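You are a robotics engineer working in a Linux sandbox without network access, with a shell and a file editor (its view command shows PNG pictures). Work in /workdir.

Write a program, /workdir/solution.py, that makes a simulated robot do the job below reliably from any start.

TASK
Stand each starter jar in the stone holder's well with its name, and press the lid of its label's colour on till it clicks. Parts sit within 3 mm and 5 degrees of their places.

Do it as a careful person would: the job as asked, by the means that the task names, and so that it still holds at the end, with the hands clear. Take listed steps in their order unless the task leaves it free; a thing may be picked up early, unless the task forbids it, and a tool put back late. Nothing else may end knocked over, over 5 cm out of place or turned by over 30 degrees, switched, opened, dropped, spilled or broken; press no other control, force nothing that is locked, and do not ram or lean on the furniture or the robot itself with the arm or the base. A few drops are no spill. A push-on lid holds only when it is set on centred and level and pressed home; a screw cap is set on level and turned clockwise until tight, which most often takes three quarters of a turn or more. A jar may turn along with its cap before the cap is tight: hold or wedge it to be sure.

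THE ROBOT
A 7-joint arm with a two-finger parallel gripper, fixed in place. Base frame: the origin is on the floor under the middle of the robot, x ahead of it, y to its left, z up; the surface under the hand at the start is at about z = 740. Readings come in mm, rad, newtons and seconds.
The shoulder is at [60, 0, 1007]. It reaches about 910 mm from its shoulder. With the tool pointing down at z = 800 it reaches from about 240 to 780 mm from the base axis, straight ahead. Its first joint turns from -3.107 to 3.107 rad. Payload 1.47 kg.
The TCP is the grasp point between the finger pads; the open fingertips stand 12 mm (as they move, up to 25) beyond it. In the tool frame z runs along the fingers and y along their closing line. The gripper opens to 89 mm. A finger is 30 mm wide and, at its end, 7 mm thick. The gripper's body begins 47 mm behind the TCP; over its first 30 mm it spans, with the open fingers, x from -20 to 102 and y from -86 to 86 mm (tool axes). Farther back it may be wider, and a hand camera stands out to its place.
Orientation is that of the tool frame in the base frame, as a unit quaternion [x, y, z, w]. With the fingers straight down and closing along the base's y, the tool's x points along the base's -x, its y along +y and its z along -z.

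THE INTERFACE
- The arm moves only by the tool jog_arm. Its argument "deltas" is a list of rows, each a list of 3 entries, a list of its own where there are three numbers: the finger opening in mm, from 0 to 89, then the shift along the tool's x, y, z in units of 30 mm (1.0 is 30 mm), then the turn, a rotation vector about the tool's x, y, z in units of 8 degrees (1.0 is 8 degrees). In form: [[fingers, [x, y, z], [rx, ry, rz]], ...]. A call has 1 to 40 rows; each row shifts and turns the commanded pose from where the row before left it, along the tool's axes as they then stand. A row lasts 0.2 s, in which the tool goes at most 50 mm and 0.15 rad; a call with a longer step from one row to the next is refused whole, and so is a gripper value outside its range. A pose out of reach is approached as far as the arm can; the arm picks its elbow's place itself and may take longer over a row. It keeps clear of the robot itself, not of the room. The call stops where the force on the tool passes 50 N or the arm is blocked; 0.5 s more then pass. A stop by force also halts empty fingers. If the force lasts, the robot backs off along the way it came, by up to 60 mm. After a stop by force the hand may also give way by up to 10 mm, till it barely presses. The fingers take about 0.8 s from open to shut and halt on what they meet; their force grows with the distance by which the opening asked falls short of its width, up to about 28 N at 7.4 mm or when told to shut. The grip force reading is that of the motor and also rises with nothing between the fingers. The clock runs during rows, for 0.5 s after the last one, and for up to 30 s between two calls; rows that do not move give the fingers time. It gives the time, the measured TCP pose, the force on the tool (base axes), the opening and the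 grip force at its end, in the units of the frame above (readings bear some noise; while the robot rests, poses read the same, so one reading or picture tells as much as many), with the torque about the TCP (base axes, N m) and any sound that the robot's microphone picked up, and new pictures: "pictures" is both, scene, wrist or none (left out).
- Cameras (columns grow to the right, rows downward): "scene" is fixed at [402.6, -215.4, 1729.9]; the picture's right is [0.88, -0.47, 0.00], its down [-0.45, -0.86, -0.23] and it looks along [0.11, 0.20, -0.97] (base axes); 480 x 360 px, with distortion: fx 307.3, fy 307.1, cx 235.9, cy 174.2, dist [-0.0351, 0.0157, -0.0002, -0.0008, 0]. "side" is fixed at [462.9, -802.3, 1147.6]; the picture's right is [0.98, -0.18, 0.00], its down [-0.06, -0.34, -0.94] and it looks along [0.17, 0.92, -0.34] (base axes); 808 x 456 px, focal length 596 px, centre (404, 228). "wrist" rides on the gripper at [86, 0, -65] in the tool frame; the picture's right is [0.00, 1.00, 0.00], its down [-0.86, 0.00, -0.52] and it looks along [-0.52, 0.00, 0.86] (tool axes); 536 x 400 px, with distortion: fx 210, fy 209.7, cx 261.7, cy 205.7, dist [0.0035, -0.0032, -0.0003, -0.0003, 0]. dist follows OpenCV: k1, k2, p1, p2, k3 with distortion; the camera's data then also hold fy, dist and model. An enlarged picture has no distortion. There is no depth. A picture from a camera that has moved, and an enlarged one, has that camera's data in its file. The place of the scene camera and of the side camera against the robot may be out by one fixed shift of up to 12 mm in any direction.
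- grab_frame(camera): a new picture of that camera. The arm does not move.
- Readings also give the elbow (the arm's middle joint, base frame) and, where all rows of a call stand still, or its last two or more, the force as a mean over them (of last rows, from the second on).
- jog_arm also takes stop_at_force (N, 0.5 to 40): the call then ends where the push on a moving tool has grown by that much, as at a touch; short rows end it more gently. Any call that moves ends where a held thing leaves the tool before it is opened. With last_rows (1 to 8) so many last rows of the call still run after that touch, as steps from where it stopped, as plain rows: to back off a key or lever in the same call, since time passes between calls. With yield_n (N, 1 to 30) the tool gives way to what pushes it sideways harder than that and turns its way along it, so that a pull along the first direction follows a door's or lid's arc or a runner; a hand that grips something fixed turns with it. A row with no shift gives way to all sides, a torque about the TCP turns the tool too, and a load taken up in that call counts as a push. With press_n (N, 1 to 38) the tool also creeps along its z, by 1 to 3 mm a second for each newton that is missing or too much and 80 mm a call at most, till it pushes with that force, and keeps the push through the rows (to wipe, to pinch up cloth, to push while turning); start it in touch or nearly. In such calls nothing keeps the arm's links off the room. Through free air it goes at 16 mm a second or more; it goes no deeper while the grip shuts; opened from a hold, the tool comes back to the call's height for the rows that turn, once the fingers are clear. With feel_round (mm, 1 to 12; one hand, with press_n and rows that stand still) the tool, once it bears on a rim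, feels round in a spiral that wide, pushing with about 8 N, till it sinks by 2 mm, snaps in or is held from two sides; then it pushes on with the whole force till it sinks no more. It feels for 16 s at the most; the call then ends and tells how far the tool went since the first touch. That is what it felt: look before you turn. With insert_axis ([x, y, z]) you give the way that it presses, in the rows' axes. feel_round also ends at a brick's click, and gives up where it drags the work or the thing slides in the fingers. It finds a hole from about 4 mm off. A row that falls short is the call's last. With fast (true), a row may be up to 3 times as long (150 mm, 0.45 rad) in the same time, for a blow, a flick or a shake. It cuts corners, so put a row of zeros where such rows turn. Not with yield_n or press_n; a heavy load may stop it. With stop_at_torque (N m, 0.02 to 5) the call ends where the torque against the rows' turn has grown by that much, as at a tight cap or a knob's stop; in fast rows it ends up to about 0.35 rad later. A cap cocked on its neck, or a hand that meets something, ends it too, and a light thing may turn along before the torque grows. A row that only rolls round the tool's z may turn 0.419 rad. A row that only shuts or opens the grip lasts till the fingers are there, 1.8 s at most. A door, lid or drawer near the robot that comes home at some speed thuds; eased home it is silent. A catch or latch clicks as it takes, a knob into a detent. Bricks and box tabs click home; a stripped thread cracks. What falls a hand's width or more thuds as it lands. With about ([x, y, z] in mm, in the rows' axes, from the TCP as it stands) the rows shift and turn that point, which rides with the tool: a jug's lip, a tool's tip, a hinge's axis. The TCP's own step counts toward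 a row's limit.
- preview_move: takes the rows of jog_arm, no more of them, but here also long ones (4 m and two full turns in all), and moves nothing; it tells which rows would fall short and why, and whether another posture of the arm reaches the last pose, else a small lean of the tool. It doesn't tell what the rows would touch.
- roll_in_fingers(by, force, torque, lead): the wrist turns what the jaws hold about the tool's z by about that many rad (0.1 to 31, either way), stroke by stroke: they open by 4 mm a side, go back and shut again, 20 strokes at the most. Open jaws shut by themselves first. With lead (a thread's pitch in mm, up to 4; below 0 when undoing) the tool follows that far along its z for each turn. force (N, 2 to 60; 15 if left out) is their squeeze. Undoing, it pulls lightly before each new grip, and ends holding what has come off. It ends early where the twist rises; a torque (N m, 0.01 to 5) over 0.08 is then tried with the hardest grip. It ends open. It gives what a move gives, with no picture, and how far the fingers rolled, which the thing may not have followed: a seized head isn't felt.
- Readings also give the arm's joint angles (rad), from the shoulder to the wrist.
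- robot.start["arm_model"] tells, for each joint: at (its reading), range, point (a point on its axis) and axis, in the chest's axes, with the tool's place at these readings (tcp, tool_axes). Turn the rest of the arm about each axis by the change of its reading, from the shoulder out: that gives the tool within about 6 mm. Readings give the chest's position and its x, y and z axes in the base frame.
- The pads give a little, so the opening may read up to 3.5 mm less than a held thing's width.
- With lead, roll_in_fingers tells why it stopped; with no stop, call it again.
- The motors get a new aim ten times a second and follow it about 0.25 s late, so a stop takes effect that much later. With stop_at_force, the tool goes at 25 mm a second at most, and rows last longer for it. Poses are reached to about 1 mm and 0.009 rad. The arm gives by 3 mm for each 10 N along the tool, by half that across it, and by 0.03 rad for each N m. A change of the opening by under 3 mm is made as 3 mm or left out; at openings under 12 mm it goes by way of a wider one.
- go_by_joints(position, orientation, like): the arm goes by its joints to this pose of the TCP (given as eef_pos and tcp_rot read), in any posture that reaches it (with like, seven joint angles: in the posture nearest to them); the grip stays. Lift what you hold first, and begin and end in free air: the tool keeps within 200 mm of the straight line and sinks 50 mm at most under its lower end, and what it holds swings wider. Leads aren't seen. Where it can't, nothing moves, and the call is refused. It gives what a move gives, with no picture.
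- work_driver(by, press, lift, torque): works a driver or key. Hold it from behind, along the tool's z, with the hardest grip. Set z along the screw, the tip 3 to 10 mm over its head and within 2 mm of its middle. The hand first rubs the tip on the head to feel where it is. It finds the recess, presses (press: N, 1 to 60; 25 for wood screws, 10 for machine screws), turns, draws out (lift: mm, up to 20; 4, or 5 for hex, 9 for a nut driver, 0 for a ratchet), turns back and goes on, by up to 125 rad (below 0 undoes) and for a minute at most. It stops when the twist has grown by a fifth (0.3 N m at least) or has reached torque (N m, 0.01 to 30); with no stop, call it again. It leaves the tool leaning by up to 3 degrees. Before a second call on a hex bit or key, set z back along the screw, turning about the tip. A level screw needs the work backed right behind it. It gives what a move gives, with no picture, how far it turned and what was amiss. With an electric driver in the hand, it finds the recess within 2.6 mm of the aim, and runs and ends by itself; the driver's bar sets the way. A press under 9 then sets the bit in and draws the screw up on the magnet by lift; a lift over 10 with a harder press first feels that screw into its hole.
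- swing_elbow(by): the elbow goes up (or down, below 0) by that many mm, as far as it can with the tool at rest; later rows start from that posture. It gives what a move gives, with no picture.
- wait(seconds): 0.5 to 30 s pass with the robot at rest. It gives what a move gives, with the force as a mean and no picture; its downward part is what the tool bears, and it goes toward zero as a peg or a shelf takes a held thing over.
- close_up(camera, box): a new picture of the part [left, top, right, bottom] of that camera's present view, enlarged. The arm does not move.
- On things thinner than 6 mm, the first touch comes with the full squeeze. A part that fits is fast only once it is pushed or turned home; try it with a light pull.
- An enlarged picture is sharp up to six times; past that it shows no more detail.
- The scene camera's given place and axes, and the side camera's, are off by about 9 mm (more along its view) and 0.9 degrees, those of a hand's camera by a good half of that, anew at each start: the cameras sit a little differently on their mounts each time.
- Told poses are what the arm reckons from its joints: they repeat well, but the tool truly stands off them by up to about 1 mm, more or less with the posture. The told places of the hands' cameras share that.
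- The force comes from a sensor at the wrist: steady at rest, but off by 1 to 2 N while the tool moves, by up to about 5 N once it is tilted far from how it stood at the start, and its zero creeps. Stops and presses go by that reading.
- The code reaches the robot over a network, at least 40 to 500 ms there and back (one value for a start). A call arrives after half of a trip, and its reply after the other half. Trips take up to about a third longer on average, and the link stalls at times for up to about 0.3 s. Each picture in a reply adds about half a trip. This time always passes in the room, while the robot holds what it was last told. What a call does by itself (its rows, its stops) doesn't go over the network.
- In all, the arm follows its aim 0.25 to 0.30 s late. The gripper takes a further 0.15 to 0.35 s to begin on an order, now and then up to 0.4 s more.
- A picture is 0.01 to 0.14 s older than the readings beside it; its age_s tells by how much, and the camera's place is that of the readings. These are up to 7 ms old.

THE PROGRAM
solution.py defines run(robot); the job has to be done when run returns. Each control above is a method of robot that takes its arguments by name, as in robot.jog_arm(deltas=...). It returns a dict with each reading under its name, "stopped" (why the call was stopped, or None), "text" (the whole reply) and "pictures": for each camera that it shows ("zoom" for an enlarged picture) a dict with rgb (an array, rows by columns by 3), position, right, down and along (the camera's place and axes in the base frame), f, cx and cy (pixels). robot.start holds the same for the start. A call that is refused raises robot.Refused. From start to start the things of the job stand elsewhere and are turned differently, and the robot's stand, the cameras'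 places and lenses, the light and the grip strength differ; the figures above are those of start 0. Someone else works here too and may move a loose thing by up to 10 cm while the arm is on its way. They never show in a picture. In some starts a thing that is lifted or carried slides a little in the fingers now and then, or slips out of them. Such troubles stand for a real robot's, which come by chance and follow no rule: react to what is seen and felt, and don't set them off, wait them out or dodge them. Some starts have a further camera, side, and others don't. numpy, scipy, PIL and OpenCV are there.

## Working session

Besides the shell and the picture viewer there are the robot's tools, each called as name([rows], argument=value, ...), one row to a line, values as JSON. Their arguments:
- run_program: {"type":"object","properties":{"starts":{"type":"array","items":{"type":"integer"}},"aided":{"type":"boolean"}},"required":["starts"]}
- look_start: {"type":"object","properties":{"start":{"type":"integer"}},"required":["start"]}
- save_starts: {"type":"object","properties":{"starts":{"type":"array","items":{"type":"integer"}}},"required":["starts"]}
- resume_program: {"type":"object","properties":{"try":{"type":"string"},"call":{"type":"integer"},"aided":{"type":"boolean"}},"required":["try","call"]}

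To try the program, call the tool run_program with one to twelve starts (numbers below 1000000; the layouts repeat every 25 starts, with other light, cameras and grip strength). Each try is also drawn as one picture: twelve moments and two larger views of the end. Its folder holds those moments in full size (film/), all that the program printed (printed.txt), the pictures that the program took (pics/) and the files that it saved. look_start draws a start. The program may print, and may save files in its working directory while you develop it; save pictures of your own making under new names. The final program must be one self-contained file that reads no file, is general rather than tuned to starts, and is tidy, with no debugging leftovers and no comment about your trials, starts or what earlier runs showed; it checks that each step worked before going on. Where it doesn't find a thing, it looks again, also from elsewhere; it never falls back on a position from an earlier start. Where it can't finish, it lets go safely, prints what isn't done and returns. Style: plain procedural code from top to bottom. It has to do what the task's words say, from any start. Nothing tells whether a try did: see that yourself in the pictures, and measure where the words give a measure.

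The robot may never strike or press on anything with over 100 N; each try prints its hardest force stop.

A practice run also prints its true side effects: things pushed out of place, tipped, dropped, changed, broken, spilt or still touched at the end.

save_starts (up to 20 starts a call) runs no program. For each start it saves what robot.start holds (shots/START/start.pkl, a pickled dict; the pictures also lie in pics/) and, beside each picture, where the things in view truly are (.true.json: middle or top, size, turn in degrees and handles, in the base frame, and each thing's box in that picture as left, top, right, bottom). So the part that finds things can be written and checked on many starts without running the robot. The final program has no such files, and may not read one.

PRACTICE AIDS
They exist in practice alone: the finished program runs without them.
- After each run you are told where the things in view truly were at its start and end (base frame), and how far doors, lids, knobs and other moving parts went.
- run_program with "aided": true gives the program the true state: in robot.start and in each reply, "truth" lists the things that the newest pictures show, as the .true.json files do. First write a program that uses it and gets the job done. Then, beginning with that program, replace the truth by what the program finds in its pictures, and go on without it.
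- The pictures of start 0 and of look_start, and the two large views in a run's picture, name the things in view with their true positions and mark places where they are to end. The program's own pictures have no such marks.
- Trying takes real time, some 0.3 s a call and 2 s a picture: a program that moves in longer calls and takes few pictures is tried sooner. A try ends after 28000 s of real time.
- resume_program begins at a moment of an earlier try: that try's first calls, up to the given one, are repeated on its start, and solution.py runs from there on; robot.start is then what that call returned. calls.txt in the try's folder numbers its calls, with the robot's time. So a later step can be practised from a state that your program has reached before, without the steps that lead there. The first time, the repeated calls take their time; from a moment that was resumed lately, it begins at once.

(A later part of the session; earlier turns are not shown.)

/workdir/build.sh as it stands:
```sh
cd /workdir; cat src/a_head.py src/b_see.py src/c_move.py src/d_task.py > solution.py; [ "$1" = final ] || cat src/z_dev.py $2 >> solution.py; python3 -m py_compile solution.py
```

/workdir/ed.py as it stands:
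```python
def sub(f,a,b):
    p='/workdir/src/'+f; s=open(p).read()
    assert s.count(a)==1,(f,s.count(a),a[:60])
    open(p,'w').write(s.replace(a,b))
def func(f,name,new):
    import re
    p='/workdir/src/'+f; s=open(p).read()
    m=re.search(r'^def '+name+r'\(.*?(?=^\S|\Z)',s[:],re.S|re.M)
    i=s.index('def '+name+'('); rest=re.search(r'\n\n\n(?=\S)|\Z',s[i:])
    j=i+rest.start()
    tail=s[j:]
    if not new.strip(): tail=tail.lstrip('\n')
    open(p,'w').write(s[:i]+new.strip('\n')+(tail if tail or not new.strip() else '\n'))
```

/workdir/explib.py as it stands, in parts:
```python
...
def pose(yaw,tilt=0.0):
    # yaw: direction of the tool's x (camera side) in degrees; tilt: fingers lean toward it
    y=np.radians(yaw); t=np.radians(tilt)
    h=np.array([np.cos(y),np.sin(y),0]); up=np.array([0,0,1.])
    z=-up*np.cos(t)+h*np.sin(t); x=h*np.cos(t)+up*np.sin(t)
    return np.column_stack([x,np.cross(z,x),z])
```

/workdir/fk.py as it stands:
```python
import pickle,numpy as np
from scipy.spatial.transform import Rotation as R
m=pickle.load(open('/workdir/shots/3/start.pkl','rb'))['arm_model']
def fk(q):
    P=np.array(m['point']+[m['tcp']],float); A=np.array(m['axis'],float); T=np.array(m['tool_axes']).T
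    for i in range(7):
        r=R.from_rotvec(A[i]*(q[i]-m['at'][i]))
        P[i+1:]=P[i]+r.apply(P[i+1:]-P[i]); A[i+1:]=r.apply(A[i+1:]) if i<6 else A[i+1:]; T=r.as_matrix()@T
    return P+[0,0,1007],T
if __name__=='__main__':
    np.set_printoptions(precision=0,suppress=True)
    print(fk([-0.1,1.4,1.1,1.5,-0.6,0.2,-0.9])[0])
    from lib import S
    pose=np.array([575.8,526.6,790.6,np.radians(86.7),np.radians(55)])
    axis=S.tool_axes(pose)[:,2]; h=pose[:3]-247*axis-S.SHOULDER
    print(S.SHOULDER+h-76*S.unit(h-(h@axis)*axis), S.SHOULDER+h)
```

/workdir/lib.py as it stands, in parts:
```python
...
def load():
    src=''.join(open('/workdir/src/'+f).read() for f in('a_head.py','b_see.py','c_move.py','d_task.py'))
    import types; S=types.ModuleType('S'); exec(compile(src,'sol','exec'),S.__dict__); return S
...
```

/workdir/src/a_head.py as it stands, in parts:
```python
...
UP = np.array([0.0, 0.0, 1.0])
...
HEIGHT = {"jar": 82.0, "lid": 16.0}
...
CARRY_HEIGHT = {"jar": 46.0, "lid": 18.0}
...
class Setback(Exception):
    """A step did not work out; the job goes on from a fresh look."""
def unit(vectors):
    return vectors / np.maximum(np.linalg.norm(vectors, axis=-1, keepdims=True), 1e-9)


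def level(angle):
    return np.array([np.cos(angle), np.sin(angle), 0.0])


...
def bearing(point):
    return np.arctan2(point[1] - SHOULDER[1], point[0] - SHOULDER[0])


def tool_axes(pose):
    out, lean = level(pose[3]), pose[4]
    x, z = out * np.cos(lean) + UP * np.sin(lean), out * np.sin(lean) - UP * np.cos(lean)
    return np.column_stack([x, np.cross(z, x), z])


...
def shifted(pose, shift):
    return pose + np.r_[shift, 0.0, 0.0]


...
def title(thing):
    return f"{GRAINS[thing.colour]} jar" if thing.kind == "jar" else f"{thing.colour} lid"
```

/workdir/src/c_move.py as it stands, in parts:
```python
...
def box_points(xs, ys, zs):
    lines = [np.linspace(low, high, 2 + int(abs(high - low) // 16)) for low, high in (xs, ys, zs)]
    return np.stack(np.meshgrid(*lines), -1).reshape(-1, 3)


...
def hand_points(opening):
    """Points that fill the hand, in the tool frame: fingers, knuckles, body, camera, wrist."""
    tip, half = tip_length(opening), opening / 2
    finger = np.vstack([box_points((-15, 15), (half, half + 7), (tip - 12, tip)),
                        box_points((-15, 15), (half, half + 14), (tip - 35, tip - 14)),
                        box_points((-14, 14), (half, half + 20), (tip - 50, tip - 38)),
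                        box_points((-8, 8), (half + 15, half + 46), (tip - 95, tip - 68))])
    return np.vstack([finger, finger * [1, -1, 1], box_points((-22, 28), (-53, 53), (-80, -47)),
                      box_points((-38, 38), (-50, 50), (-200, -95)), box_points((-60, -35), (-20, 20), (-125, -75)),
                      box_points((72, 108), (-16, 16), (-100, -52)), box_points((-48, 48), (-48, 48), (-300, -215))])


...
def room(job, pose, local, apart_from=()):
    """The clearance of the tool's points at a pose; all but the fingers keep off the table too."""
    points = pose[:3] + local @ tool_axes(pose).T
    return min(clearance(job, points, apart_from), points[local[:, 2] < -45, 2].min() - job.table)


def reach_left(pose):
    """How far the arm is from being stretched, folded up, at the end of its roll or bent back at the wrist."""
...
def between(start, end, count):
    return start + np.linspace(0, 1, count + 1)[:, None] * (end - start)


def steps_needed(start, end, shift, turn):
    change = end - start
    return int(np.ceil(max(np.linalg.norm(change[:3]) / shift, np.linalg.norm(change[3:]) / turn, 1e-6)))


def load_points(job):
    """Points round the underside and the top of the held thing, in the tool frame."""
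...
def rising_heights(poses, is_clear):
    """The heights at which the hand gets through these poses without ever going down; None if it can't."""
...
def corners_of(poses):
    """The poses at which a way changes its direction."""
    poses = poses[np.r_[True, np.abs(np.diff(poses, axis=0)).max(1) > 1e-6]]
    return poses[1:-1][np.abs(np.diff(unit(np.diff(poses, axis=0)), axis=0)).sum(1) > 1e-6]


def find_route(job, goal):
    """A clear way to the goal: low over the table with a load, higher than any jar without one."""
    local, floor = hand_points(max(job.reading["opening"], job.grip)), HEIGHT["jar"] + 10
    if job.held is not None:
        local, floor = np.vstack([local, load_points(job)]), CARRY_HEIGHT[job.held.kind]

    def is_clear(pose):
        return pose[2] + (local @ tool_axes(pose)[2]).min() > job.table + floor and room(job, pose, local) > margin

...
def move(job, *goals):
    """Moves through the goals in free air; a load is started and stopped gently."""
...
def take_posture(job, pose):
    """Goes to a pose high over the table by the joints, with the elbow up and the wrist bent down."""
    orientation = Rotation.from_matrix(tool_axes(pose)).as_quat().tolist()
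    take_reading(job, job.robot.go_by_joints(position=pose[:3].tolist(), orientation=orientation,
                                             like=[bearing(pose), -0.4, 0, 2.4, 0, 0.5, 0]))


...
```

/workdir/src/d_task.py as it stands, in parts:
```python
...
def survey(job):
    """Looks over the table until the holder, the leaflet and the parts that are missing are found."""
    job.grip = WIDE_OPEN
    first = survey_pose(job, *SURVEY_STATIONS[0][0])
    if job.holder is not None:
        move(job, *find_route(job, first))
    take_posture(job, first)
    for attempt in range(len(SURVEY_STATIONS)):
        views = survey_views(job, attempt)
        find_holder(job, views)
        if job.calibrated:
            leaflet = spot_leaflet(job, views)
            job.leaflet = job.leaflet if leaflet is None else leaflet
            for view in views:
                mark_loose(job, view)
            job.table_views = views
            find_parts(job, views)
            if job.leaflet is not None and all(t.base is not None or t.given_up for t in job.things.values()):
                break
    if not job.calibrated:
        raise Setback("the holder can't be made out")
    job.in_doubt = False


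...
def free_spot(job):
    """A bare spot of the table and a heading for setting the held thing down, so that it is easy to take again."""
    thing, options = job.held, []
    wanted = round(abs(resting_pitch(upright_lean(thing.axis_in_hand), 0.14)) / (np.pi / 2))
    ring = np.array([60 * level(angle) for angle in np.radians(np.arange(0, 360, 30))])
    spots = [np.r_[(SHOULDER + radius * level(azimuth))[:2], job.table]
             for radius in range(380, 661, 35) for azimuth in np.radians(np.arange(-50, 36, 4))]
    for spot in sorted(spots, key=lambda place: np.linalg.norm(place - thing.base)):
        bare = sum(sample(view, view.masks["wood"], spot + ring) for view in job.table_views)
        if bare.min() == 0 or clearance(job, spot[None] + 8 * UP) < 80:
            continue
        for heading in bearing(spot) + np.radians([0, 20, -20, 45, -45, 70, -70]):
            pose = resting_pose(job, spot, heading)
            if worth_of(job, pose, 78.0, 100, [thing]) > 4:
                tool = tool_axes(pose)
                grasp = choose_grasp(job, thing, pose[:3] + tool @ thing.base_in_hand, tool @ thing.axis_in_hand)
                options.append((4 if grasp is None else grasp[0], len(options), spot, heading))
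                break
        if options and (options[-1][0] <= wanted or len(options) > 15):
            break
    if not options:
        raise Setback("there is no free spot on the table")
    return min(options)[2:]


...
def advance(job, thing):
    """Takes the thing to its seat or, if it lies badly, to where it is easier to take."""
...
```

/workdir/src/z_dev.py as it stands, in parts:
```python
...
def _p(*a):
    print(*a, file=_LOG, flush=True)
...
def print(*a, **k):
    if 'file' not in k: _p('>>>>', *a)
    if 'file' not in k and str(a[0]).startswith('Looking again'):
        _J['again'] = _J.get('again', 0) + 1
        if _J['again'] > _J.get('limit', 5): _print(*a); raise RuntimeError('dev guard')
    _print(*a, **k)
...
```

```bash
cd /workdir && grep -H "^#" runs/01[123]*/dev.txt | python3 -c "
import sys,re,numpy as np
sys.path.insert(0,'/workdir')
from fk import fk
lo=[]
for l in sys.stdin:
    q=np.array(re.search(r'q\[(.*?)\]',l).group(1).split(),float); P,T=fk(q); lo.append((P[4,2],l[:170].strip(),np.degrees(np.arccos(-T[2,2]))))
for x in sorted(lo)[:400:25]: print(round(x[0]),round(x[2]),x[1])
"
```

```text
877 34 runs/012_start24/dev.txt:#157 t263.1 jog20 stop5 p[838.8, 326.5, 769.4] F[0.2, 0.0, 1.1] w77.5 q[ 0.2  1.4  0.3  0.8 -0.6  0.4  0.3]
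929 43 runs/012_start20/dev.txt:#46 t72.8 jog1 p[826.7, -391.1, 810.3] F[-0.1, -0.3, -1.9] w53.5 q[-0.5  1.3  0.   0.8 -0.1  0.3  0. ]
946 47 runs/013_start20/dev.txt:#47 t81.0 jog9 stop3 p[602.5, -312.1, 799.2] F[0.0, -0.1, 0.0] w53.5 q[-1.6  1.   1.   2.  -0.3  0.1 -1. ] stopped in row 6: TOUCH
963 20 runs/012_start23/dev.txt:#157 t262.4 jog2 p[828.6, -201.2, 767.0] F[-0.13, -0.2, 0.02] w54.9 q[-0.2  1.3 -0.   0.7  0.   0.8 -0. ]
970 30 runs/013_start14/dev.txt:#220 t330.1 wai0 p[846.4, -182.5, 776.6] F[-0.02, -0.4, -0.37] w54.8 q[-0.4  1.2  0.3  0.9 -0.   0.6 -0.5]
987 3 runs/012_start18/dev.txt:#128 t218.9 jog1 p[752.2, 64.7, 772.9] F[0.2, 0.0, -0.3] w54.8 q[ 0.1  1.1  0.   1.  -0.   1.1  0. ]
988 2 runs/012_start19/dev.txt:#137 t272.1 wai0 p[686.2, -238.2, 762.3] F[0.11, 0.36, 0.59] w77.5 q[-0.5  1.   0.2  1.2 -0.2  1.   0.1]
989 3 runs/012_start19/dev.txt:#99 t194.8 jog21 stop5 p[680.5, 343.1, 763.9] F[0.1, -0.1, 0.6] w78.1 q[ 0.2  1.1  0.5  1.1 -0.5  1.   0.2]
993 3 runs/011_start11/dev.txt:#254 t472.4 jog2 p[561.9, -183.6, 762.9] F[0.52, -0.22, -0.35] w54.1 q[-0.9  0.6  0.5  2.  -0.5  0.7  0.3]
995 1 runs/013_start18/dev.txt:#173 t289.9 jog1 p[499.2, -510.7, 772.9] F[0.1, 0.1, -0.3] w54.8 q[-0.7  1.  -0.3  1.2  0.3  1.  -0.1]
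999 3 runs/012_start16/dev.txt:#163 t275.8 jog21 stop5 p[461.9, -140.9, 765.2] F[0.3, 0.0, 0.2] w77.5 q[-0.   0.3 -0.3  2.4  0.1  0.5 -0.1]
1004 46 runs/013_start20/dev.txt:#49 t84.1 jog4 p[601.3, -312.5, 859.2] F[-0.2, 0.0, -0.3] w78.0 q[-1.7  0.9  1.1  2.  -0.3  0.2 -0.9]
1005 1 runs/013_start14/dev.txt:#154 t236.3 wai0 p[719.7, 149.5, 772.6] F[-0.03, -0.25, -0.23] w54.8 q[-0.   1.   0.4  1.2 -0.4  1.   0.2]
1008 6 runs/011_start1/dev.txt:#211 t310.1 wai0 p[661.3, -430.9, 777.3] F[-0.85, 0.34, 0.07] w54.8 q[-0.8  1.1  0.4  1.  -0.4  1.   0.2]
1011 3 runs/011_start7/dev.txt:#222 t390.4 jog2 p[653.6, -290.6, 762.5] F[-0.09, 0.04, 1.94] w54.9 q[-0.5  0.9  0.1  1.3 -0.1  0.9  0. ]
1012 3 runs/012_start13/dev.txt:#226 t385.7 jog1 p[543.2, -224.4, 771.7] F[0.2, 0.2, 0.0] w53.9 q[-0.3  0.5 -0.1  2.   0.1  0.7 -0.1]
```

```bash
cd /workdir && cat > /tmp/e.py <<'E'
from ed import *
sub('c_move.py','''                      box_points((72, 108), (-16, 16), (-100, -52)), box_points((-48, 48), (-48, 48), (-300, -215))])''',
'''                      box_points((72, 108), (-16, 16), (-100, -52)), box_points((-48, 48), (-48, 48), (-300, -215)),
                      box_points((-130, -115), (-45, 45), (-285, -210))])''')
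sub('c_move.py','fingers, knuckles, body, camera, wrist."""','fingers, knuckles, body, camera, wrist and its link."""')
func('c_move.py','find_route','''
def ways_to(start, goal):
    """Ways to the goal, each as its extra length and its poses: straight, with a swerve, or turning upright."""
    middle = (start + goal) / 2
    aside, out = np.cross(unit((goal - start)[:3] * [1, 1, 0]), UP), level(bearing(middle))
    swerves = [size * aside for size in (0, 60, -60, 120, -120)] + [-130 * out, 90 * out]
    ways = [(np.linalg.norm(swerve), [shifted(middle, swerve)]) for swerve in swerves]
    if abs(start[4]) + abs(goal[4]) > 0.5:
        ways.append((200.0, [np.r_[start[:4], 0], np.r_[goal[:4], 0]]))
    for extra, corners in ways:
        legs = [between(a, b, steps_needed(a, b, 15, 0.1))[1:] for a, b in itertools.pairwise([start, *corners, goal])]
        yield extra, np.vstack([start, *legs])


def find_route(job, goal):
    """A clear way to the goal: low over the table with a load, higher than any jar without one."""
    local, floor = hand_points(max(job.reading["opening"], job.grip)), HEIGHT["jar"] + 10
    if job.held is not None:
        local, floor = np.vstack([local, load_points(job)]), CARRY_HEIGHT[job.held.kind]

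    def is_clear(pose):
        return pose[2] + (local @ tool_axes(pose)[2]).min() > job.table + floor and room(job, pose, local) > margin

    for margin in (16.0, 8.0):
        routes = []
        for extra, poses in ways_to(job.pose, goal):
            there, back = rising_heights(poses, is_clear), rising_heights(poses[::-1], is_clear)
            if there is None or back is None:
                continue
            heights = np.minimum(there, back[::-1])
            stairs = np.r_[job.pose[2], np.repeat(np.maximum(heights[:-1], heights[1:]), 2), goal[2]]
            route = np.repeat(poses, 2, axis=0)
            route[:, 2] = np.maximum(stairs, route[:, 2]) if job.held is None else stairs
            if min(reach_left(pose) for pose in route) > min(0, reach_left(job.pose) - 2):
                routes.append(((heights - job.table).sum() + extra, route))
        if routes:
            return [*corners_of(min(routes, key=lambda option: option[0])[1]), goal]
    raise Setback("there is no clear way for the hand")
''')
E
PYTHONPATH=. python3 /tmp/e.py; grep -v "^   #.* meas\|spot_\|calibrate" runs/014_start4/dev.txt | cut -c1-200 | sed -n 10,60p
```

```text
#14 t24.4 jog16 p[654.6, 47.2, 924.9] F[-1.6, -0.9, 0.5] w88.8 q[-0.1  0.2  0.2  2.1 -0.1  0.4  0.1] 
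   find_route 681,113,956 
#16 t28.6 jog16 p[681.0, 112.7, 955.3] F[0.1, -0.5, -0.1] w88.8 q[-0.2  0.6  0.5  1.3 -0.3  1.3 -1.2] 
   choose_grasp red lid rank0 [475.  159.1 764.5  21.    0. ] 78.0 
   find_route 475,159,845 
#18 t35.9 jog13 p[474.0, 158.5, 845.3] F[-0.3, -0.1, 0.1] w78.1 q[-0.1  0.1  0.4  2.3 -0.1  0.7  0.1] 
   tell_sides [-0.  -0.  57.3] lie
   locate True 
   choose_grasp red lid rank2 [477.5 160.1 769.1  21.  -30. ] 78.0 
   find_route 474,158,855 477,160,855 477,160,849 
#20 t39.2 jog9 p[478.3, 159.8, 848.7] F[1.0, 0.2, -0.3] w78.1 q[ 0.   0.5  0.4  1.7 -0.2  1.5  0.1] 
   tell_sides [-0.  -0.  57.3] lie
   locate True 
#22 t40.5 jog1 p[477.2, 160.4, 849.0] F[0.9, 0.2, -0.2] w78.1 q[ 0.   0.5  0.4  1.7 -0.2  1.5  0.1] 
#23 t45.2 jog20 stop5 p[476.1, 159.9, 768.4] F[0.5, 0.3, -0.1] w78.1 q[ 0.   0.7  0.4  1.8 -0.2  1.3  0.2] 
#25 t47.7 jog2 p[476.3, 160.0, 768.8] F[0.37, 0.02, 1.24] w54.8 q[ 0.   0.7  0.4  1.8 -0.2  1.3  0.2] 
#26 t48.8 jog1 p[476.9, 160.1, 777.8] F[0.6, 0.0, -0.1] w54.8 q[ 0.   0.6  0.4  1.8 -0.2  1.3  0.2] 
   pick_up  
   choose_grasp red lid rank1 [476.6 187.  780.1  92.  -30. ] 78.0 
   free_spot (array([477.2, 168.6, 740.1]), np.float64(1.6057029118347832)) 
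   find_route 477,160,798 477,156,798 477,156,799 478,149,799 478,149,789 478,148,789 
#27 t56.6 jog34 p[477.2, 148.1, 788.4] F[-0.9, -1.8, 2.2] w54.8 q[-1.2  0.9  1.1  2.3  0.4  0.6 -2.1] 
#29 t57.9 jog1 p[478.6, 148.1, 785.1] F[-1.0, -1.7, 2.3] w54.8 q[-1.2  0.9  1.1  2.3  0.4  0.6 -2.1] 
#30 t59.8 jog9 stop3 p[478.7, 147.4, 769.1] F[-0.9, -2.4, 2.7] w54.8 q[-1.1  1.   1.1  2.3  0.4  0.6 -2.2] stopped in row 6: TOUCH
   .. #31 TRUTH red lid [478.0, 168.0, 767.0] -> [469.0, 168.0, 768.0] tilt 90
#31 t61.3 jog2 p[478.7, 147.5, 769.1] F[-0.8, -2.01, 2.21] w78.1 q[-1.1  1.   1.1  2.3  0.4  0.6 -2.2] 
#32 t62.8 jog4 p[477.5, 147.8, 828.6] F[-1.2, -2.1, 1.9] w78.1 q[-1.3  0.8  1.2  2.4  0.4  0.6 -2.1] 
   choose_grasp red lid rank1 [476.9 187.  780.1  92.1 -30. ] 78.0 
   find_route 478,148,859 477,185,859 477,187,860 
#33 t68.0 jog17 p[477.9, 187.1, 860.6] F[-0.8, -0.2, -1.1] w78.1 q[-0.1  0.4  0.8  2.  -0.7  1.4 -0.5] 
   tell_sides [  2.4 -57.2  -0.3] lie
   locate True 
   choose_grasp red lid rank1 [469.6 148.1 777.3 -87.6 -35. ] 78.0 
   find_route 470,148,857 
#35 t76.1 jog29 p[470.7, 148.2, 857.0] F[-0.6, -0.9, 1.4] w78.1 q[-0.4  0.1  0.5  2.4  0.8  0.8  1. ] 
   tell_sides [  1.9 -57.3   0. ] lie
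   locate True 
#37 t77.3 jog1 p[469.6, 148.4, 857.3] F[-0.4, -1.0, 1.1] w78.1 q[-0.4  0.1  0.5  2.4  0.8  0.8  1. ] 
#38 t82.0 jog20 stop5 p[469.9, 148.3, 777.2] F[-0.5, -1.0, 1.5] w78.1 q[-0.4  0.3  0.6  2.4  0.8  0.6  0.9] 
#40 t84.5 jog2 p[469.7, 148.3, 777.2] F[-0.54, -0.91, 1.51] w54.8 q[-0.4  0.3  0.6  2.4  0.8  0.6  0.9] 
#41 t85.5 jog1 p[469.4, 148.4, 786.4] F[-0.5, -0.8, 1.2] w54.8 q[-0.4  0.3  0.6  2.4  0.8  0.6  0.9] 
   pick_up  
   choose_grasp red lid rank0 [477.2 168.6 764.5  22.    0. ] 78.0 
   free_spot (array([477.2, 168.6, 740.1]), np.float64(1.6057029118347832)) 
>>>> TEST there is no clear way for the hand
>>>> TEST set up
Traceback (most recent call last):
  File "solution.py", line 1506, in run
    try: _run(_J['r'])
         ~~~~^^^^^^^^^
  File "solution.py", line 1411, in run
```

```bash
cd /workdir && cat > /tmp/e.py <<'E'
from ed import *
sub('d_task.py','''    if job.holder is not None:
        move(job, *find_route(job, first))
    take_posture(job, first)
''','''    if job.holder is not None:
        try:
            move(job, *find_route(job, first))
        except Setback:
            move(job, np.r_[job.pose[:2], first[2], job.pose[3:]])
    take_posture(job, first)
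''')
sub('d_task.py','''        for heading in bearing(spot) + np.radians([0, 20, -20, 45, -45, 70, -70]):
''','''        for heading in sorted(bearing(spot) + np.radians(np.arange(-75, 76, 25)), key=lambda h: abs(h - job.pose[3])):
''')
E
PYTHONPATH=. python3 /tmp/e.py
cat > x_flip.py <<'E'
# dev test: turn the red lid upside down with the program's own moves and forget it
_J['limit'] = 8
_tell = tell_sides
def tell_sides(view, lid):
    _tell(view, lid)
    _p('   tell_sides', lid.axis * 57.3, 'lie' if _J.get('lie') else '')
    if _J.get('lie') and abs(lid.axis[2]) > 0.7: lid.base, lid.axis = lid.base + 16 * lid.axis, -lid.axis
    elif _J.get('lie'): lid.base, lid.axis = lid.base + 16 * lid.axis, -lid.axis
_finish = finish
def finish(job, thing):
    if not _J.get('done'):
        _J['done'] = True
        survey(job)
        lid = job.things['lid', 'red']
        _J['lie'] = True
        for _ in range(4):
            try: advance(job, lid)
            except Setback as e: _p('>>>> TEST', e); break
            if lid.axis[2] > 0.7: break
        _J['lie'] = False
        if job.held is None: lid.base = None
        job.in_doubt = True
        _p('>>>> TEST set up')
        for t in job.things.values():
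            if t.colour != 'red': t.given_up = True
    _finish(job, thing)
E
sh build.sh dev x_flip.py
```

```text
(no output)
```

run_program(starts=[3,4,8], aided=true)

```text
start 3: the program ran to its end; ended at 218 s after 125 calls; force stops 0; side effects: none; picture: runs/015_start3/film.png
truly, at the start (base frame, mm): jar holder middle [653.0, 251.0, 756.0], turned -92.0 degrees; rye starter jar middle [516.0, 70.0, 781.0], turned -82.0 degrees; wheat starter jar middle [688.0, 15.0, 781.0], turned -98.0 degrees; spelt starter jar middle [492.0, 270.0, 781.0], turned -66.0 degrees; barley starter jar middle [467.0, 548.0, 781.0], turned 68.0 degrees; red lid middle [565.0, 535.0, 748.0], turned -61.0 degrees; yellow lid middle [434.0, 374.0, 748.0], turned 116.0 degrees; green lid middle [858.0, -32.0, 748.0], turned -139.0 degrees; blue lid middle [398.0, 43.0, 748.0], turned -172.0 degrees
truly, at the end (base frame, mm): jar holder middle [653.0, 251.0, 756.0], turned -92.0 degrees; rye starter jar middle [667.0, 373.0, 793.0], turned -59.0 degrees; wheat starter jar middle [688.0, 15.0, 781.0], turned -98.0 degrees; spelt starter jar middle [492.0, 270.0, 781.0], turned -66.0 degrees; barley starter jar middle [467.0, 548.0, 781.0], turned 68.0 degrees; red lid middle [667.0, 373.0, 830.0], turned 156.0 degrees; yellow lid middle [434.0, 374.0, 748.0], turned 116.0 degrees; green lid middle [858.0, -32.0, 748.0], turned -139.0 degrees; blue lid middle [398.0, 43.0, 748.0], turned -172.0 degrees
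Not in place: yellow lid, green lid, blue lid, wheat jar, spelt jar, barley jar.

start 4: the program ran to its end; ended at 236 s after 123 calls; force stops 0; side effects: none; picture: runs/015_start4/film.png
truly, at the start (base frame, mm): jar holder middle [680.0, 50.0, 756.0], turned -90.0 degrees; rye starter jar middle [741.0, -202.0, 781.0], turned 95.0 degrees; wheat starter jar middle [596.0, -194.0, 781.0], turned 49.0 degrees; spelt starter jar middle [660.0, 356.0, 781.0], turned -34.0 degrees; barley starter jar middle [483.0, 384.0, 781.0], turned -72.0 degrees; red lid middle [475.0, 159.0, 748.0], turned 114.0 degrees; yellow lid middle [752.0, 343.0, 748.0], turned 78.0 degrees; green lid middle [811.0, -110.0, 748.0], turned 8.0 degrees; blue lid middle [565.0, 42.0, 748.0], turned 0.0 degrees
truly, at the end (base frame, mm): jar holder middle [680.0, 50.0, 756.0], turned -90.0 degrees; rye starter jar middle [693.0, 173.0, 793.0], turned 128.0 degrees; wheat starter jar middle [596.0, -194.0, 781.0], turned 49.0 degrees; spelt starter jar middle [660.0, 356.0, 781.0], turned -34.0 degrees; barley starter jar middle [483.0, 384.0, 781.0], turned -72.0 degrees; red lid middle [693.0, 173.0, 830.0], turned -133.0 degrees; yellow lid middle [752.0, 343.0, 748.0], turned 78.0 degrees; green lid middle [811.0, -110.0, 748.0], turned 8.0 degrees; blue lid middle [565.0, 42.0, 748.0], turned 0.0 degrees
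Not in place: yellow lid, green lid, blue lid, wheat jar, spelt jar, barley jar.

start 8: the program ran to its end; ended at 278 s after 147 calls; force stops 0; side effects: none; picture: runs/015_start8/film.png
truly, at the start (base frame, mm): jar holder middle [702.0, -29.0, 756.0], turned -104.0 degrees; rye starter jar middle [516.0, -281.0, 781.0], turned 6.0 degrees; wheat starter jar middle [460.0, -51.0, 781.0], turned 165.0 degrees; spelt starter jar middle [545.0, 35.0, 781.0], turned -149.0 degrees; barley starter jar middle [750.0, 263.0, 781.0], turned -101.0 degrees; red lid middle [535.0, 124.0, 748.0], turned -179.0 degrees; yellow lid middle [604.0, 207.0, 748.0], turned 107.0 degrees; green lid middle [766.0, -296.0, 748.0], turned -67.0 degrees; blue lid middle [674.0, -279.0, 748.0], turned -52.0 degrees
truly, at the end (base frame, mm): jar holder middle [702.0, -29.0, 756.0], turned -104.0 degrees; rye starter jar middle [743.0, 87.0, 793.0], turned -25.0 degrees; wheat starter jar middle [460.0, -51.0, 781.0], turned 165.0 degrees; spelt starter jar middle [545.0, 35.0, 781.0], turned -149.0 degrees; barley starter jar middle [750.0, 263.0, 781.0], turned -101.0 degrees; red lid middle [743.0, 87.0, 830.0], turned 129.0 degrees; yellow lid middle [604.0, 207.0, 748.0], turned 107.0 degrees; green lid middle [766.0, -296.0, 748.0], turned -67.0 degrees; blue lid middle [674.0, -279.0, 748.0], turned -52.0 degrees
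Looking again: the rye jar slipped out of the fingers.
Not in place: yellow lid, green lid, blue lid, wheat jar, spelt jar, barley jar.
```

```bash
cd /workdir && for s in 3 4 8; do echo == $s; grep "TRUTH\|>>>>\|tell_sides\|free_spot\|forearm\|leant" runs/015_start$s/dev.txt | cut -c1-150; done
```

```text
== 3
   tell_sides [ 0.   0.  57.3] lie
   tell_sides [-0.   0.  57.3] lie
   free_spot (array([375. , 212.5, 738.6]), np.float64(1.9024088846738194)) 
   .. #32 TRUTH red lid [376.0, 214.0, 768.0] -> [364.0, 247.0, 748.0] tilt 180
>>>> TEST the red lid is not where it was
>>>> TEST set up
   tell_sides [ -0.   -0.  -57.3] 
   tell_sides [ -0.   -0.  -57.3] 
   free_spot (array([401.5, 166.6, 738.6]), np.float64(-0.8552113334772216)) 
   .. #85 TRUTH red lid [401.0, 167.0, 768.0] -> [402.0, 169.0, 768.0] tilt 90
   tell_sides [ 37.4 -43.4  -0.3] 
   free_spot (array([401.5, 166.6, 738.6]), np.float64(-0.8552113334772216)) 
   tell_sides [ 0.   0.  57.3] 
   tell_sides [ 0.6 -0.2 57.3] 
>>>> Not in place: yellow lid, green lid, blue lid, wheat jar, spelt jar, barley jar.
== 4
   tell_sides [-0.  -0.  57.3] lie
   tell_sides [-0.  -0.  57.3] lie
   free_spot (array([477.2, 168.6, 739.7]), np.float64(-0.4886921905584123)) 
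   .. #31 TRUTH red lid [477.0, 169.0, 767.0] -> [480.0, 175.0, 768.0] tilt 90
   tell_sides [-50.4  27.3   0.6] lie
   free_spot (array([477.2, 168.6, 739.7]), np.float64(-0.4886921905584123)) 
>>>> TEST set up
   tell_sides [  0.    0.  -57.3] 
   tell_sides [  0.    0.  -57.3] 
   free_spot (array([477.2, 168.6, 739.7]), np.float64(1.2566370614359172)) 
   tell_sides [17.8 54.5  0.9] 
   free_spot (array([477.2, 168.6, 739.7]), np.float64(1.2566370614359172)) 
   tell_sides [-0.  -0.  57.3] 
   tell_sides [ 0.1  0.5 57.3] 
>>>> Not in place: yellow lid, green lid, blue lid, wheat jar, spelt jar, barley jar.
== 8
   tell_sides [-0.   0.  57.3] lie
   tell_sides [ 0.   0.  57.3] lie
   free_spot (array([444.8, 155.5, 739.3]), np.float64(-0.4886921905584123)) 
   .. #32 TRUTH red lid [444.0, 156.0, 767.0] -> [446.0, 159.0, 768.0] tilt 90
   tell_sides [-50.2  27.6   0.3] lie
   free_spot (array([444.8, 155.5, 739.3]), np.float64(-0.4886921905584123)) 
>>>> TEST set up
>>>> Looking again: the rye jar slipped out of the fingers.
   tell_sides [ -0.   -0.  -57.3] 
   tell_sides [ -0.   -0.  -57.3] 
   free_spot (array([444.8, 155.5, 739.3]), np.float64(-0.4886921905584123)) 
   .. #113 TRUTH red lid [444.0, 156.0, 767.0] -> [442.0, 153.0, 768.0] tilt 90
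   tell_sides [ 50.1 -27.8  -0.1] 
   free_spot (array([444.8, 155.5, 739.3]), np.float64(-0.4886921905584123)) 
   tell_sides [ 0.  -0.  57.3] 
   tell_sides [ 0.6 -0.  57.3] 
>>>> Not in place: yellow lid, green lid, blue lid, wheat jar, spelt jar, barley jar.
```

```bash
cd /workdir && grep -B4 -A0 "slipped out" runs/0{09,10,11,12,13,15}*/dev.txt | grep -v "meas" | cut -c1-330 | grep -v "^--" | grep "left the\|slipped\|TRUTH" | cut -c1-300; grep -h ">>>>" runs/0{11,12,13}*/dev.txt | sed 's/the [a-z]* \(jar\|lid\)/X \1/' | sort | uniq -c
```

```text
runs/009_start5/dev.txt:>>>> Trying again: the part slipped out of the fingers.
runs/010_start1/dev.txt-   .. #28 TRUTH rye starter jar [664.0, -302.0, 785.0] -> [667.0, -313.0, 781.0] tilt 0
runs/010_start1/dev.txt:>>>> Looking again: the rye jar slipped out of the fingers.
runs/010_start1/dev.txt:>>>> Looking again: the blue lid slipped out of the fingers.
runs/011_start11/dev.txt:>>>> Looking again: the rye jar slipped out of the fingers.
runs/012_start13/dev.txt-   .. #28 TRUTH rye starter jar [768.0, -312.0, 794.0] -> [770.0, -310.0, 781.0] tilt 0
runs/012_start13/dev.txt:>>>> Looking again: the rye jar slipped out of the fingers.
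runs/013_start18/dev.txt:>>>> Looking again: the rye jar slipped out of the fingers.
runs/015_start8/dev.txt:>>>> Looking again: the rye jar slipped out of the fingers.
     24 >>>> All jars stand in their wells with their lids on.
      1 >>>> Looking again: X jar can't be made out in the fingers.
      1 >>>> Looking again: X jar has not stayed on its seat.
      4 >>>> Looking again: X jar is not where it was.
      3 >>>> Looking again: X jar slipped out of the fingers.
      1 >>>> Looking again: X lid does not go onto its seat.
     24 >>>> Looking again: the arm fell short of its goal.
      3 >>>> Looking again: the fingers did not get round X jar.
      2 >>>> Looking again: the fingers did not get round X lid.
```

```bash
cd /workdir && cat > x_drop.py <<'E'
# dev test: open the fingers at a random moment of a carry
_J['limit'] = 14
_rng = np.random.default_rng(int(_time.time() * 1000) % 2 ** 31)
_J['dropped'] = set()
def _drop(name, k):
    job = _J.get('job')
    if name != 'jog_arm' or not job or job.held is None or 'press_n' in k or 'stop_at_force' in k: return
    key = title(job.held); rows = k['deltas']
    if key in _J['dropped'] or job.held.colour in ('red',) and job.held.kind == 'jar' or len(rows) > 34: return
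    if len(rows) >= 8 or job.pose[2] > 830 and _rng.random() < 0.5:
        if len(rows) >= 8 and _rng.random() < 0.3: return
        i = int(len(rows) * _rng.uniform(0.45, 1.0))
        rows = [list(r) for r in rows] + [[0, [0, 0, 0], [0, 0, 0]] for _ in range(6)]
        for r in rows[i:i + 3]: r[0] = 68
        k['deltas'] = rows; _J['dropped'].add(key)
        _p('>>>> TEST drop', key, i, len(rows) - 6)
_HOOK.append(_drop)
E
sh build.sh dev x_drop.py
```

```text
(no output)
```

run_program(starts=[0,2,6,10], aided=true)

```text
start 0: the program crashed; ended at 673 s after 362 calls; force stops 0; side effects: none; picture: runs/016_start0/film.png
truly, at the start (base frame, mm): jar holder middle [701.0, 61.0, 756.0], turned -84.0 degrees; rye starter jar middle [411.0, -241.0, 781.0], turned -78.0 degrees; wheat starter jar middle [622.0, -337.0, 781.0], turned 107.0 degrees; spelt starter jar middle [672.0, 353.0, 781.0], turned -53.0 degrees; barley starter jar middle [566.0, 106.0, 781.0], turned -128.0 degrees; red lid middle [393.0, 164.0, 748.0], turned 79.0 degrees; yellow lid middle [515.0, 329.0, 748.0], turned 114.0 degrees; green lid middle [563.0, -32.0, 748.0], turned 12.0 degrees; blue lid middle [596.0, -192.0, 748.0], turned -12.0 degrees
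truly, at the end (base frame, mm): jar holder middle [700.0, 61.0, 756.0], turned -84.0 degrees; rye starter jar middle [699.0, 185.0, 793.0], turned -28.0 degrees; wheat starter jar middle [708.0, 103.0, 793.0], turned -144.0 degrees; spelt starter jar middle [716.0, 22.0, 793.0], turned -130.0 degrees; barley starter jar middle [740.0, -70.0, 799.0], turned -175.0 degrees; red lid middle [699.0, 185.0, 830.0], turned -93.0 degrees; yellow lid middle [659.0, 131.0, 780.0], turned 136.0 degrees; green lid middle [563.0, -32.0, 748.0], turned 12.0 degrees; blue lid middle [596.0, -192.0, 748.0], turned -12.0 degrees; leaflet middle [910.0, -51.0, 873.0], turned -83.0 degrees
ng again: there is no room to take the barley jar.
Looking again: there is no room to take the barley jar.
Looking again: the barley jar is not where it was.
Looking again: there is no room to take the barley jar.
Looking again: the barley jar is not where it was.
Looking again: there is no room to take the barley jar.
Looking again: the barley jar is not where it was.
Looking again: the barley jar is not where it was.
Looking again: the red lid slipped out of the fingers.
Looking again: the yellow lid slipped out of the fingers.
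Traceback (most recent call last):
  File "solution.py", line 1377, in finish
    advance(job, thing)
    ~~~~~~~^^^^^^^^^^^^
  File "solution.py", line 1360, in advance
    seat_lid(job, thing)
    ~~~~~~~~^^^^^^^^^^^^
  File "solution.py", line 1326, in seat_lid
    lower_into(job, job.things["jar", lid.colour].base + HEIGHT["jar"] * UP, HEIGHT["jar"] - LID_SEAT)
    ~~~~~~~~~~^^^^^^^^^^^^^^^^^^^^^^^^^^^^^^^^^^^^^^^^^^^^^^^^^^^^^^^^^^^^^^^^^^^^^^^^^^^^^^^^^^^^^^^^
  File "solution.py", line 1275, in lower_into
    carry_over(job, rim)
    ~~~~~~~~~~^^^^^^^^^^
  File "solution.py", line 1251, in carry_over
    travel(job, pose_for_held(job, rim + 18 * UP, heading))
    ~~~~~~^^^^^^^^^^^^^^^^^^^^^^^^^^^^^^^^^^^^^^^^^^^^^^^^^
  File "solution.py", line 832, in travel
    move(job, *find_route(job, goal))
    ~~~~^^^^^^^^^^^^^^^^^^^^^^^^^^^^^
  File "solution.py", line 826, in move
    stopped = jog(job, rows_through(job, poses))
  File "solution.py", line 809, in jog
    raise Setback(f"the {title(thing)} slipped out of the fingers")
<run_path>.Setback: the yellow lid slipped out of the fingers

During handling of the above exception, another exception occurred:

Traceback (most recent call last):
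  File "solution.py", line 1517, in run
    try: _run(_J['r'])
         ~~~~^^^^^^^^^
  File "solution.py", line 1422, in run
    finish(job, thing)
    ~~~~~~^^^^^^^^^^^^
  File "solution.py", line 1379, in finish
    print(f"Looking again: {trouble}.")
    ~~~~~^^^^^^^^^^^^^^^^^^^^^^^^^^^^^^
  File "solution.py", line 1512, in print
    if _J['again'] > _J.get('limit', 5): _print(*a); raise RuntimeError('dev guard')
                                                     ^^^^^^^^^^^^^^^^^^^^^^^^^^^^^^^
RuntimeError: dev guard

start 2: the program ran to its end; ended at 862 s after 405 calls; force stops 0; side effects: none; picture: runs/016_start2/film.png
truly, at the start (base frame, mm): jar holder middle [599.0, -25.0, 756.0], turned -177.0 degrees; rye starter jar middle [701.0, -248.0, 781.0], turned -150.0 degrees; wheat starter jar middle [634.0, -370.0, 781.0], turned 44.0 degrees; spelt starter jar middle [618.0, 121.0, 781.0], turned 68.0 degrees; barley starter jar middle [799.0, 303.0, 781.0], turned -65.0 degrees; red lid middle [527.0, 181.0, 748.0], turned -149.0 degrees; yellow lid middle [654.0, 343.0, 748.0], turned 57.0 degrees; green lid middle [844.0, -339.0, 748.0], turned -116.0 degrees; blue lid middle [584.0, -273.0, 748.0], turned -167.0 degrees
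truly, at the end (base frame, mm): jar holder middle [599.0, -25.0, 756.0], turned -177.0 degrees; rye starter jar middle [723.0, -30.0, 793.0], turned -131.0 degrees; wheat starter jar middle [641.0, -34.0, 793.0], turned -13.0 degrees; spelt starter jar middle [559.0, -40.0, 793.0], turned 64.0 degrees; barley starter jar middle [477.0, -43.0, 793.0], turned 128.0 degrees; red lid middle [723.0, -30.0, 830.0], turned 7.0 degrees; yellow lid middle [641.0, -34.0, 830.0], turned -140.0 degrees; green lid middle [559.0, -40.0, 830.0], turned -146.0 degrees; blue lid middle [477.0, -43.0, 830.0], turned 34.0 degrees
Looking again: the wheat jar slipped out of the fingers.
Looking again: the spelt jar can't be made out in the fingers.
Looking again: the barley jar slipped out of the fingers.
Looking again: the red lid slipped out of the fingers.
Looking again: the yellow lid slipped out of the fingers.
Looking again: the green lid slipped out of the fingers.
Looking again: the blue lid slipped out of the fingers.
All jars stand in their wells with their lids on.

start 6: the program crashed; ended at 411 s after 244 calls; force stops 0; side effects: none; picture: runs/016_start6/film.png
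truly, at the start (base frame, mm): jar holder middle [680.0, -50.0, 756.0], turned -90.0 degrees; rye starter jar middle [510.0, -253.0, 781.0], turned -128.0 degrees; wheat starter jar middle [559.0, -152.0, 781.0], turned -177.0 degrees; spelt starter jar middle [617.0, 171.0, 781.0], turned 20.0 degrees; barley starter jar middle [861.0, 154.0, 781.0], turned -57.0 degrees; red lid middle [528.0, 17.0, 748.0], turned 178.0 degrees; yellow lid middle [554.0, 252.0, 748.0], turned 178.0 degrees; green lid middle [659.0, -283.0, 748.0], turned 122.0 degrees; blue lid middle [405.0, 79.0, 748.0], turned 136.0 degrees
truly, at the end (base frame, mm): jar holder middle [680.0, -50.0, 756.0], turned -90.0 degrees; rye starter jar middle [692.0, 74.0, 793.0], turned -92.0 degrees; wheat starter jar middle [544.0, -85.0, 767.0], turned -90.0 degrees; spelt starter jar middle [549.0, -192.0, 767.0], turned -87.0 degrees; barley starter jar middle [861.0, 154.0, 781.0], turned -57.0 degrees; red lid middle [528.0, 17.0, 748.0], turned 178.0 degrees; yellow lid middle [554.0, 252.0, 748.0], turned 178.0 degrees; green lid middle [659.0, -283.0, 748.0], turned 122.0 degrees; blue lid middle [405.0, 79.0, 748.0], turned 136.0 degrees; leaflet middle [952.0, -161.0, 873.0], turned -80.0 degrees
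Looking again: the wheat jar slipped out of the fingers.
Looking again: the wheat jar is not where it was.
Looking again: the wheat jar is not where it was.
Looking again: the wheat jar is not where it was.
Looking again: the wheat jar is not where it was.
Looking again: the wheat jar is not where it was.
Looking again: the wheat jar is not where it was.
Looking again: the wheat jar is not where it was.
Looking again: the wheat jar is not where it was.
Looking again: the wheat jar is not where it was.
Looking again: the wheat jar is not where it was.
Looking again: the wheat jar is not where it was.
Looking again: the spelt jar can't be made out in the fingers.
Looking again: the arm fell short of its goal.
Looking again: the spelt jar is not where it was.
Traceback (most recent call last):
  File "solution.py", line 1377, in finish
    advance(job, thing)
    ~~~~~~~^^^^^^^^^^^^
  File "solution.py", line 1352, in advance
    rank, grasp = look_over(job, thing)
                  ~~~~~~~~~^^^^^^^^^^^^
  File "solution.py", line 1181, in look_over
    raise Setback(f"the {title(thing)} is not where it was")
<run_path>.Setback: the spelt jar is not where it was

During handling of the above exception, another exception occurred:

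Traceback (most recent call last):
  File "solution.py", line 1517, in run
    try: _run(_J['r'])
         ~~~~^^^^^^^^^
  File "solution.py", line 1422, in run
    finish(job, thing)
    ~~~~~~^^^^^^^^^^^^
  File "solution.py", line 1379, in finish
    print(f"Looking again: {trouble}.")
    ~~~~~^^^^^^^^^^^^^^^^^^^^^^^^^^^^^^
  File "solution.py", line 1512, in print
    if _J['again'] > _J.get('limit', 5): _print(*a); raise RuntimeError('dev guard')
                                                     ^^^^^^^^^^^^^^^^^^^^^^^^^^^^^^^
RuntimeError: dev guard

start 10: the program crashed; ended at 725 s after 417 calls; force stops 0; side effects: none; picture: runs/016_start10/film.png
truly, at the start (base frame, mm): jar holder middle [716.0, -63.0, 756.0], turned -89.0 degrees; rye starter jar middle [678.0, -586.0, 781.0], turned -111.0 degrees; wheat starter jar middle [470.0, -287.0, 781.0], turned 48.0 degrees; spelt starter jar middle [582.0, 33.0, 781.0], turned 78.0 degrees; barley starter jar middle [608.0, 164.0, 781.0], turned -132.0 degrees; red lid middle [603.0, -204.0, 748.0], turned -81.0 degrees; yellow lid middle [830.0, 93.0, 748.0], turned -171.0 degrees; green lid middle [584.0, -383.0, 748.0], turned 65.0 degrees; blue lid middle [554.0, -71.0, 748.0], turned -28.0 degrees
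truly, at the end (base frame, mm): jar holder middle [716.0, -63.0, 756.0], turned -89.0 degrees; rye starter jar middle [725.0, 61.0, 793.0], turned -11.0 degrees; wheat starter jar middle [728.0, -21.0, 793.0], turned -16.0 degrees; spelt starter jar middle [728.0, -103.0, 793.0], turned 4.0 degrees; barley starter jar middle [729.0, -186.0, 793.0], turned 155.0 degrees; red lid middle [725.0, 61.0, 830.0], turned 21.0 degrees; yellow lid middle [798.0, 8.0, 748.0], turned -126.0 degrees; green lid middle [584.0, -383.0, 748.0], turned 65.0 degrees; blue lid middle [554.0, -71.0, 748.0], turned -28.0 degrees
Looking again: the wheat jar can't reach its seat as it is held.
Looking again: the spelt jar slipped out of the fingers.
Looking again: the red lid slipped out of the fingers.
Looking again: the yellow lid slipped out of the fingers.
Looking again: there is no room to take the yellow lid.
Looking again: there is no room to take the yellow lid.
Looking again: there is no room to take the yellow lid.
Looking again: there is no room to take the yellow lid.
Looking again: there is no room to take the yellow lid.
Looking again: there is no room to take the yellow lid.
Looking again: there is no room to take the yellow lid.
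Looking again: there is no room to take the yellow lid.
Looking again: there is no room to take the yellow lid.
Looking again: there is no room to take the yellow lid.
Looking again: there is no room to take the yellow lid.
Traceback (most recent call last):
  File "solution.py", line 1377, in finish
    advance(job, thing)
    ~~~~~~~^^^^^^^^^^^^
  File "solution.py", line 1352, in advance
    rank, grasp = look_over(job, thing)
                  ~~~~~~~~~^^^^^^^^^^^^
  File "solution.py", line 1175, in look_over
    raise Setback(f"there is no room to take the {title(thing)}")
<run_path>.Setback: there is no room to take the yellow lid

During handling of the above exception, another exception occurred:

Traceback (most recent call last):
  File "solution.py", line 1517, in run
    try: _run(_J['r'])
         ~~~~^^^^^^^^^
  File "solution.py", line 1422, in run
    finish(job, thing)
    ~~~~~~^^^^^^^^^^^^
  File "solution.py", line 1379, in finish
    print(f"Looking again: {trouble}.")
    ~~~~~^^^^^^^^^^^^^^^^^^^^^^^^^^^^^^
  File "solution.py", line 1512, in print
    if _J['again'] > _J.get('limit', 5): _print(*a); raise RuntimeError('dev guard')
                                                     ^^^^^^^^^^^^^^^^^^^^^^^^^^^^^^^
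RuntimeError: dev guard
```

```bash
cd /workdir && n=$(grep -n "TEST drop wheat" runs/016_start6/dev.txt | cut -d: -f1); sed -n "$n,+42p" runs/016_start6/dev.txt | grep -v "spot_lid\|find_route\|spot_leaf" | cut -c1-210
```

```text
>>>> TEST drop wheat jar 10 20
#42 t83.4 jog26 p[692.6, -8.8, 848.6] F[-0.24, 0.0, 0.06] w0.0 q[-0.3  0.7  0.3  1.4 -0.3  1.1 -0.7] 
#43 t85.3 jog2 p[692.6, -8.8, 848.6] F[-0.27, -0.02, 0.07] w64.0 q[-0.3  0.7  0.3  1.4 -0.3  1.1 -0.7] 
#44 t86.9 jog4 p[692.8, -9.1, 908.9] F[0.0, 0.2, -0.2] w64.0 q[-0.3  0.6  0.3  1.3 -0.2  1.2 -0.7] 
>>>> Looking again: the wheat jar slipped out of the fingers.
#45 t90.9 jog15 p[476.3, -241.2, 1056.9] F[-0.3, 0.5, -0.9] w88.9 q[-0.8 -0.4  0.2  2.5  0.2  0.4 -0.2] 
#46 t92.3 go_0 p[476.0, -239.5, 1058.5] F[-0.3, 0.4, -0.9] w88.9 q[-0.4 -0.4 -0.1  2.5 -0.1  0.4  0.1] 
#47 t93.4 jog1 p[475.1, -240.9, 1059.2] F[0.0, 0.6, -1.0] w88.9 q[-0.4 -0.4 -0.1  2.5 -0.1  0.4  0.1] 
#49 t96.3 jog8 p[540.3, 0.6, 1058.3] F[0.2, 0.4, -1.3] w88.9 q[-0.  -0.4  0.   2.5  0.   0.4 -0. ] 
#51 t99.2 jog8 p[475.7, 240.5, 1058.6] F[0.3, 0.0, -1.4] w88.9 q[ 0.3 -0.4  0.2  2.5  0.2  0.4 -0.1] 
#53 t101.8 jog7 p[422.7, 168.2, 1029.2] F[-0.1, -0.1, -0.1] w88.9 q[ 0.2 -0.4  0.2  2.3  0.1  1.1 -0.1] 
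#55 t105.3 jog11 p[423.9, -169.4, 1027.7] F[-0.2, 0.2, -0.1] w88.9 q[-0.2 -0.4 -0.2  2.3 -0.1  1.1  0.1] 
   spot_jars blue[858.6 154.3 738.7]err[-2.4  0.3 -1.3] tt0 green[618.6 171.4 738.7]err[ 1.6  0.4 -1.3] tt0 yellow[523.5 -70.  738.7]err[-20.5  15.   12.7] tt90 red[692.1  73.8 750.7]err[ 0.1 -0.2 -1.3] tt0 
   choose_grasp wheat jar rank0 [523.5 -70.  798.7  -8.6   0. ] 78.0 
#57 t110.1 jog7 p[524.1, -69.9, 878.1] F[-0.4, 0.0, 0.0] w78.1 q[-0.   0.1 -0.1  2.2  0.   0.8 -0. ] 
   #58 meas wheat jar False [16 28 17] base[523.5 -70.  738.7] hand[ -1.5   0.2 139.6] ax[ 0.   0.  57.3] d54.60 err[-20.5  15.   12.7] tt90
   #58 meas wheat jar False [11 19 28] base[525.5 -84.  738.7] hand[  2.5  13.8 139.7] ax[ 0.   0.  57.3] d54.60 err[-18.5   1.   12.7] tt90
   locate False 
>>>> Looking again: the wheat jar is not where it was.
#59 t113.3 jog9 p[475.0, -240.4, 1058.5] F[-0.4, 0.6, -1.2] w88.9 q[-0.3 -0.4 -0.2  2.5 -0.2  0.4  0.2] 
#60 t114.3 go_0 p[475.9, -240.3, 1059.2] F[-0.3, 0.3, -1.0] w88.9 q[-0.4 -0.4 -0.1  2.5 -0.1  0.4  0.1] 
#61 t115.4 jog1 p[475.4, -239.6, 1058.7] F[0.0, 0.5, -1.0] w88.9 q[-0.4 -0.4 -0.1  2.5 -0.1  0.4  0.1] 
#63 t118.3 jog8 p[540.5, 0.1, 1057.5] F[0.0, 0.3, -1.1] w88.9 q[-0.  -0.4  0.   2.5  0.   0.4 -0. ] 
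#65 t121.2 jog8 p[475.3, 240.0, 1060.0] F[0.2, -0.1, -1.3] w88.9 q[ 0.4 -0.4  0.2  2.5  0.2  0.4 -0.1] 
#67 t123.8 jog7 p[423.1, 168.4, 1028.5] F[0.1, -0.3, -0.2] w88.9 q[ 0.3 -0.4  0.1  2.3  0.1  1.1 -0.1] 
```

```bash
cd /workdir && python3 rp.py 016_6:48,50,54,56,58; cat rp.py | head -40
```

```text
import glob,json,cv2,numpy as np,os
def picmap(run):
    ns=[int(l.split()[0]) for l in open(run+'/calls.txt') if l.split() and l.split()[0].isdigit() and l.split()[-1] in('close_up','grab_frame')]
    fs=sorted(f for f in glob.glob(run+'/pics/*.png') if not os.path.basename(f).startswith('000'))
    fs.sort(key=lambda f:int(os.path.basename(f).split('_')[0]))
    return dict(zip(ns,fs))
def loadpic(f):
    d=json.load(open(f[:-3]+'json')); d['rgb']=cv2.imread(f)[...,::-1].copy(); return d
if __name__=='__main__':
    import sys
    from mont import mont
    ims=[]
    for a in sys.argv[1:]:
        r,ns=a.split(':'); r=glob.glob('runs/'+r.replace('_','_start'))[0]; m=picmap(r)
        for n in ns.split(','):
            im=cv2.imread(m[int(n)]); s=min(530/im.shape[1],400/im.shape[0]); im=cv2.resize(im,None,fx=s,fy=s,interpolation=cv2.INTER_AREA)
            cv2.putText(im,a.split(':')[0]+' #'+n,(5,18),0,.55,(0,255,255),2); ims.append(im)
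    mont(ims,min(3,len(ims)),'pics/a.png')
```

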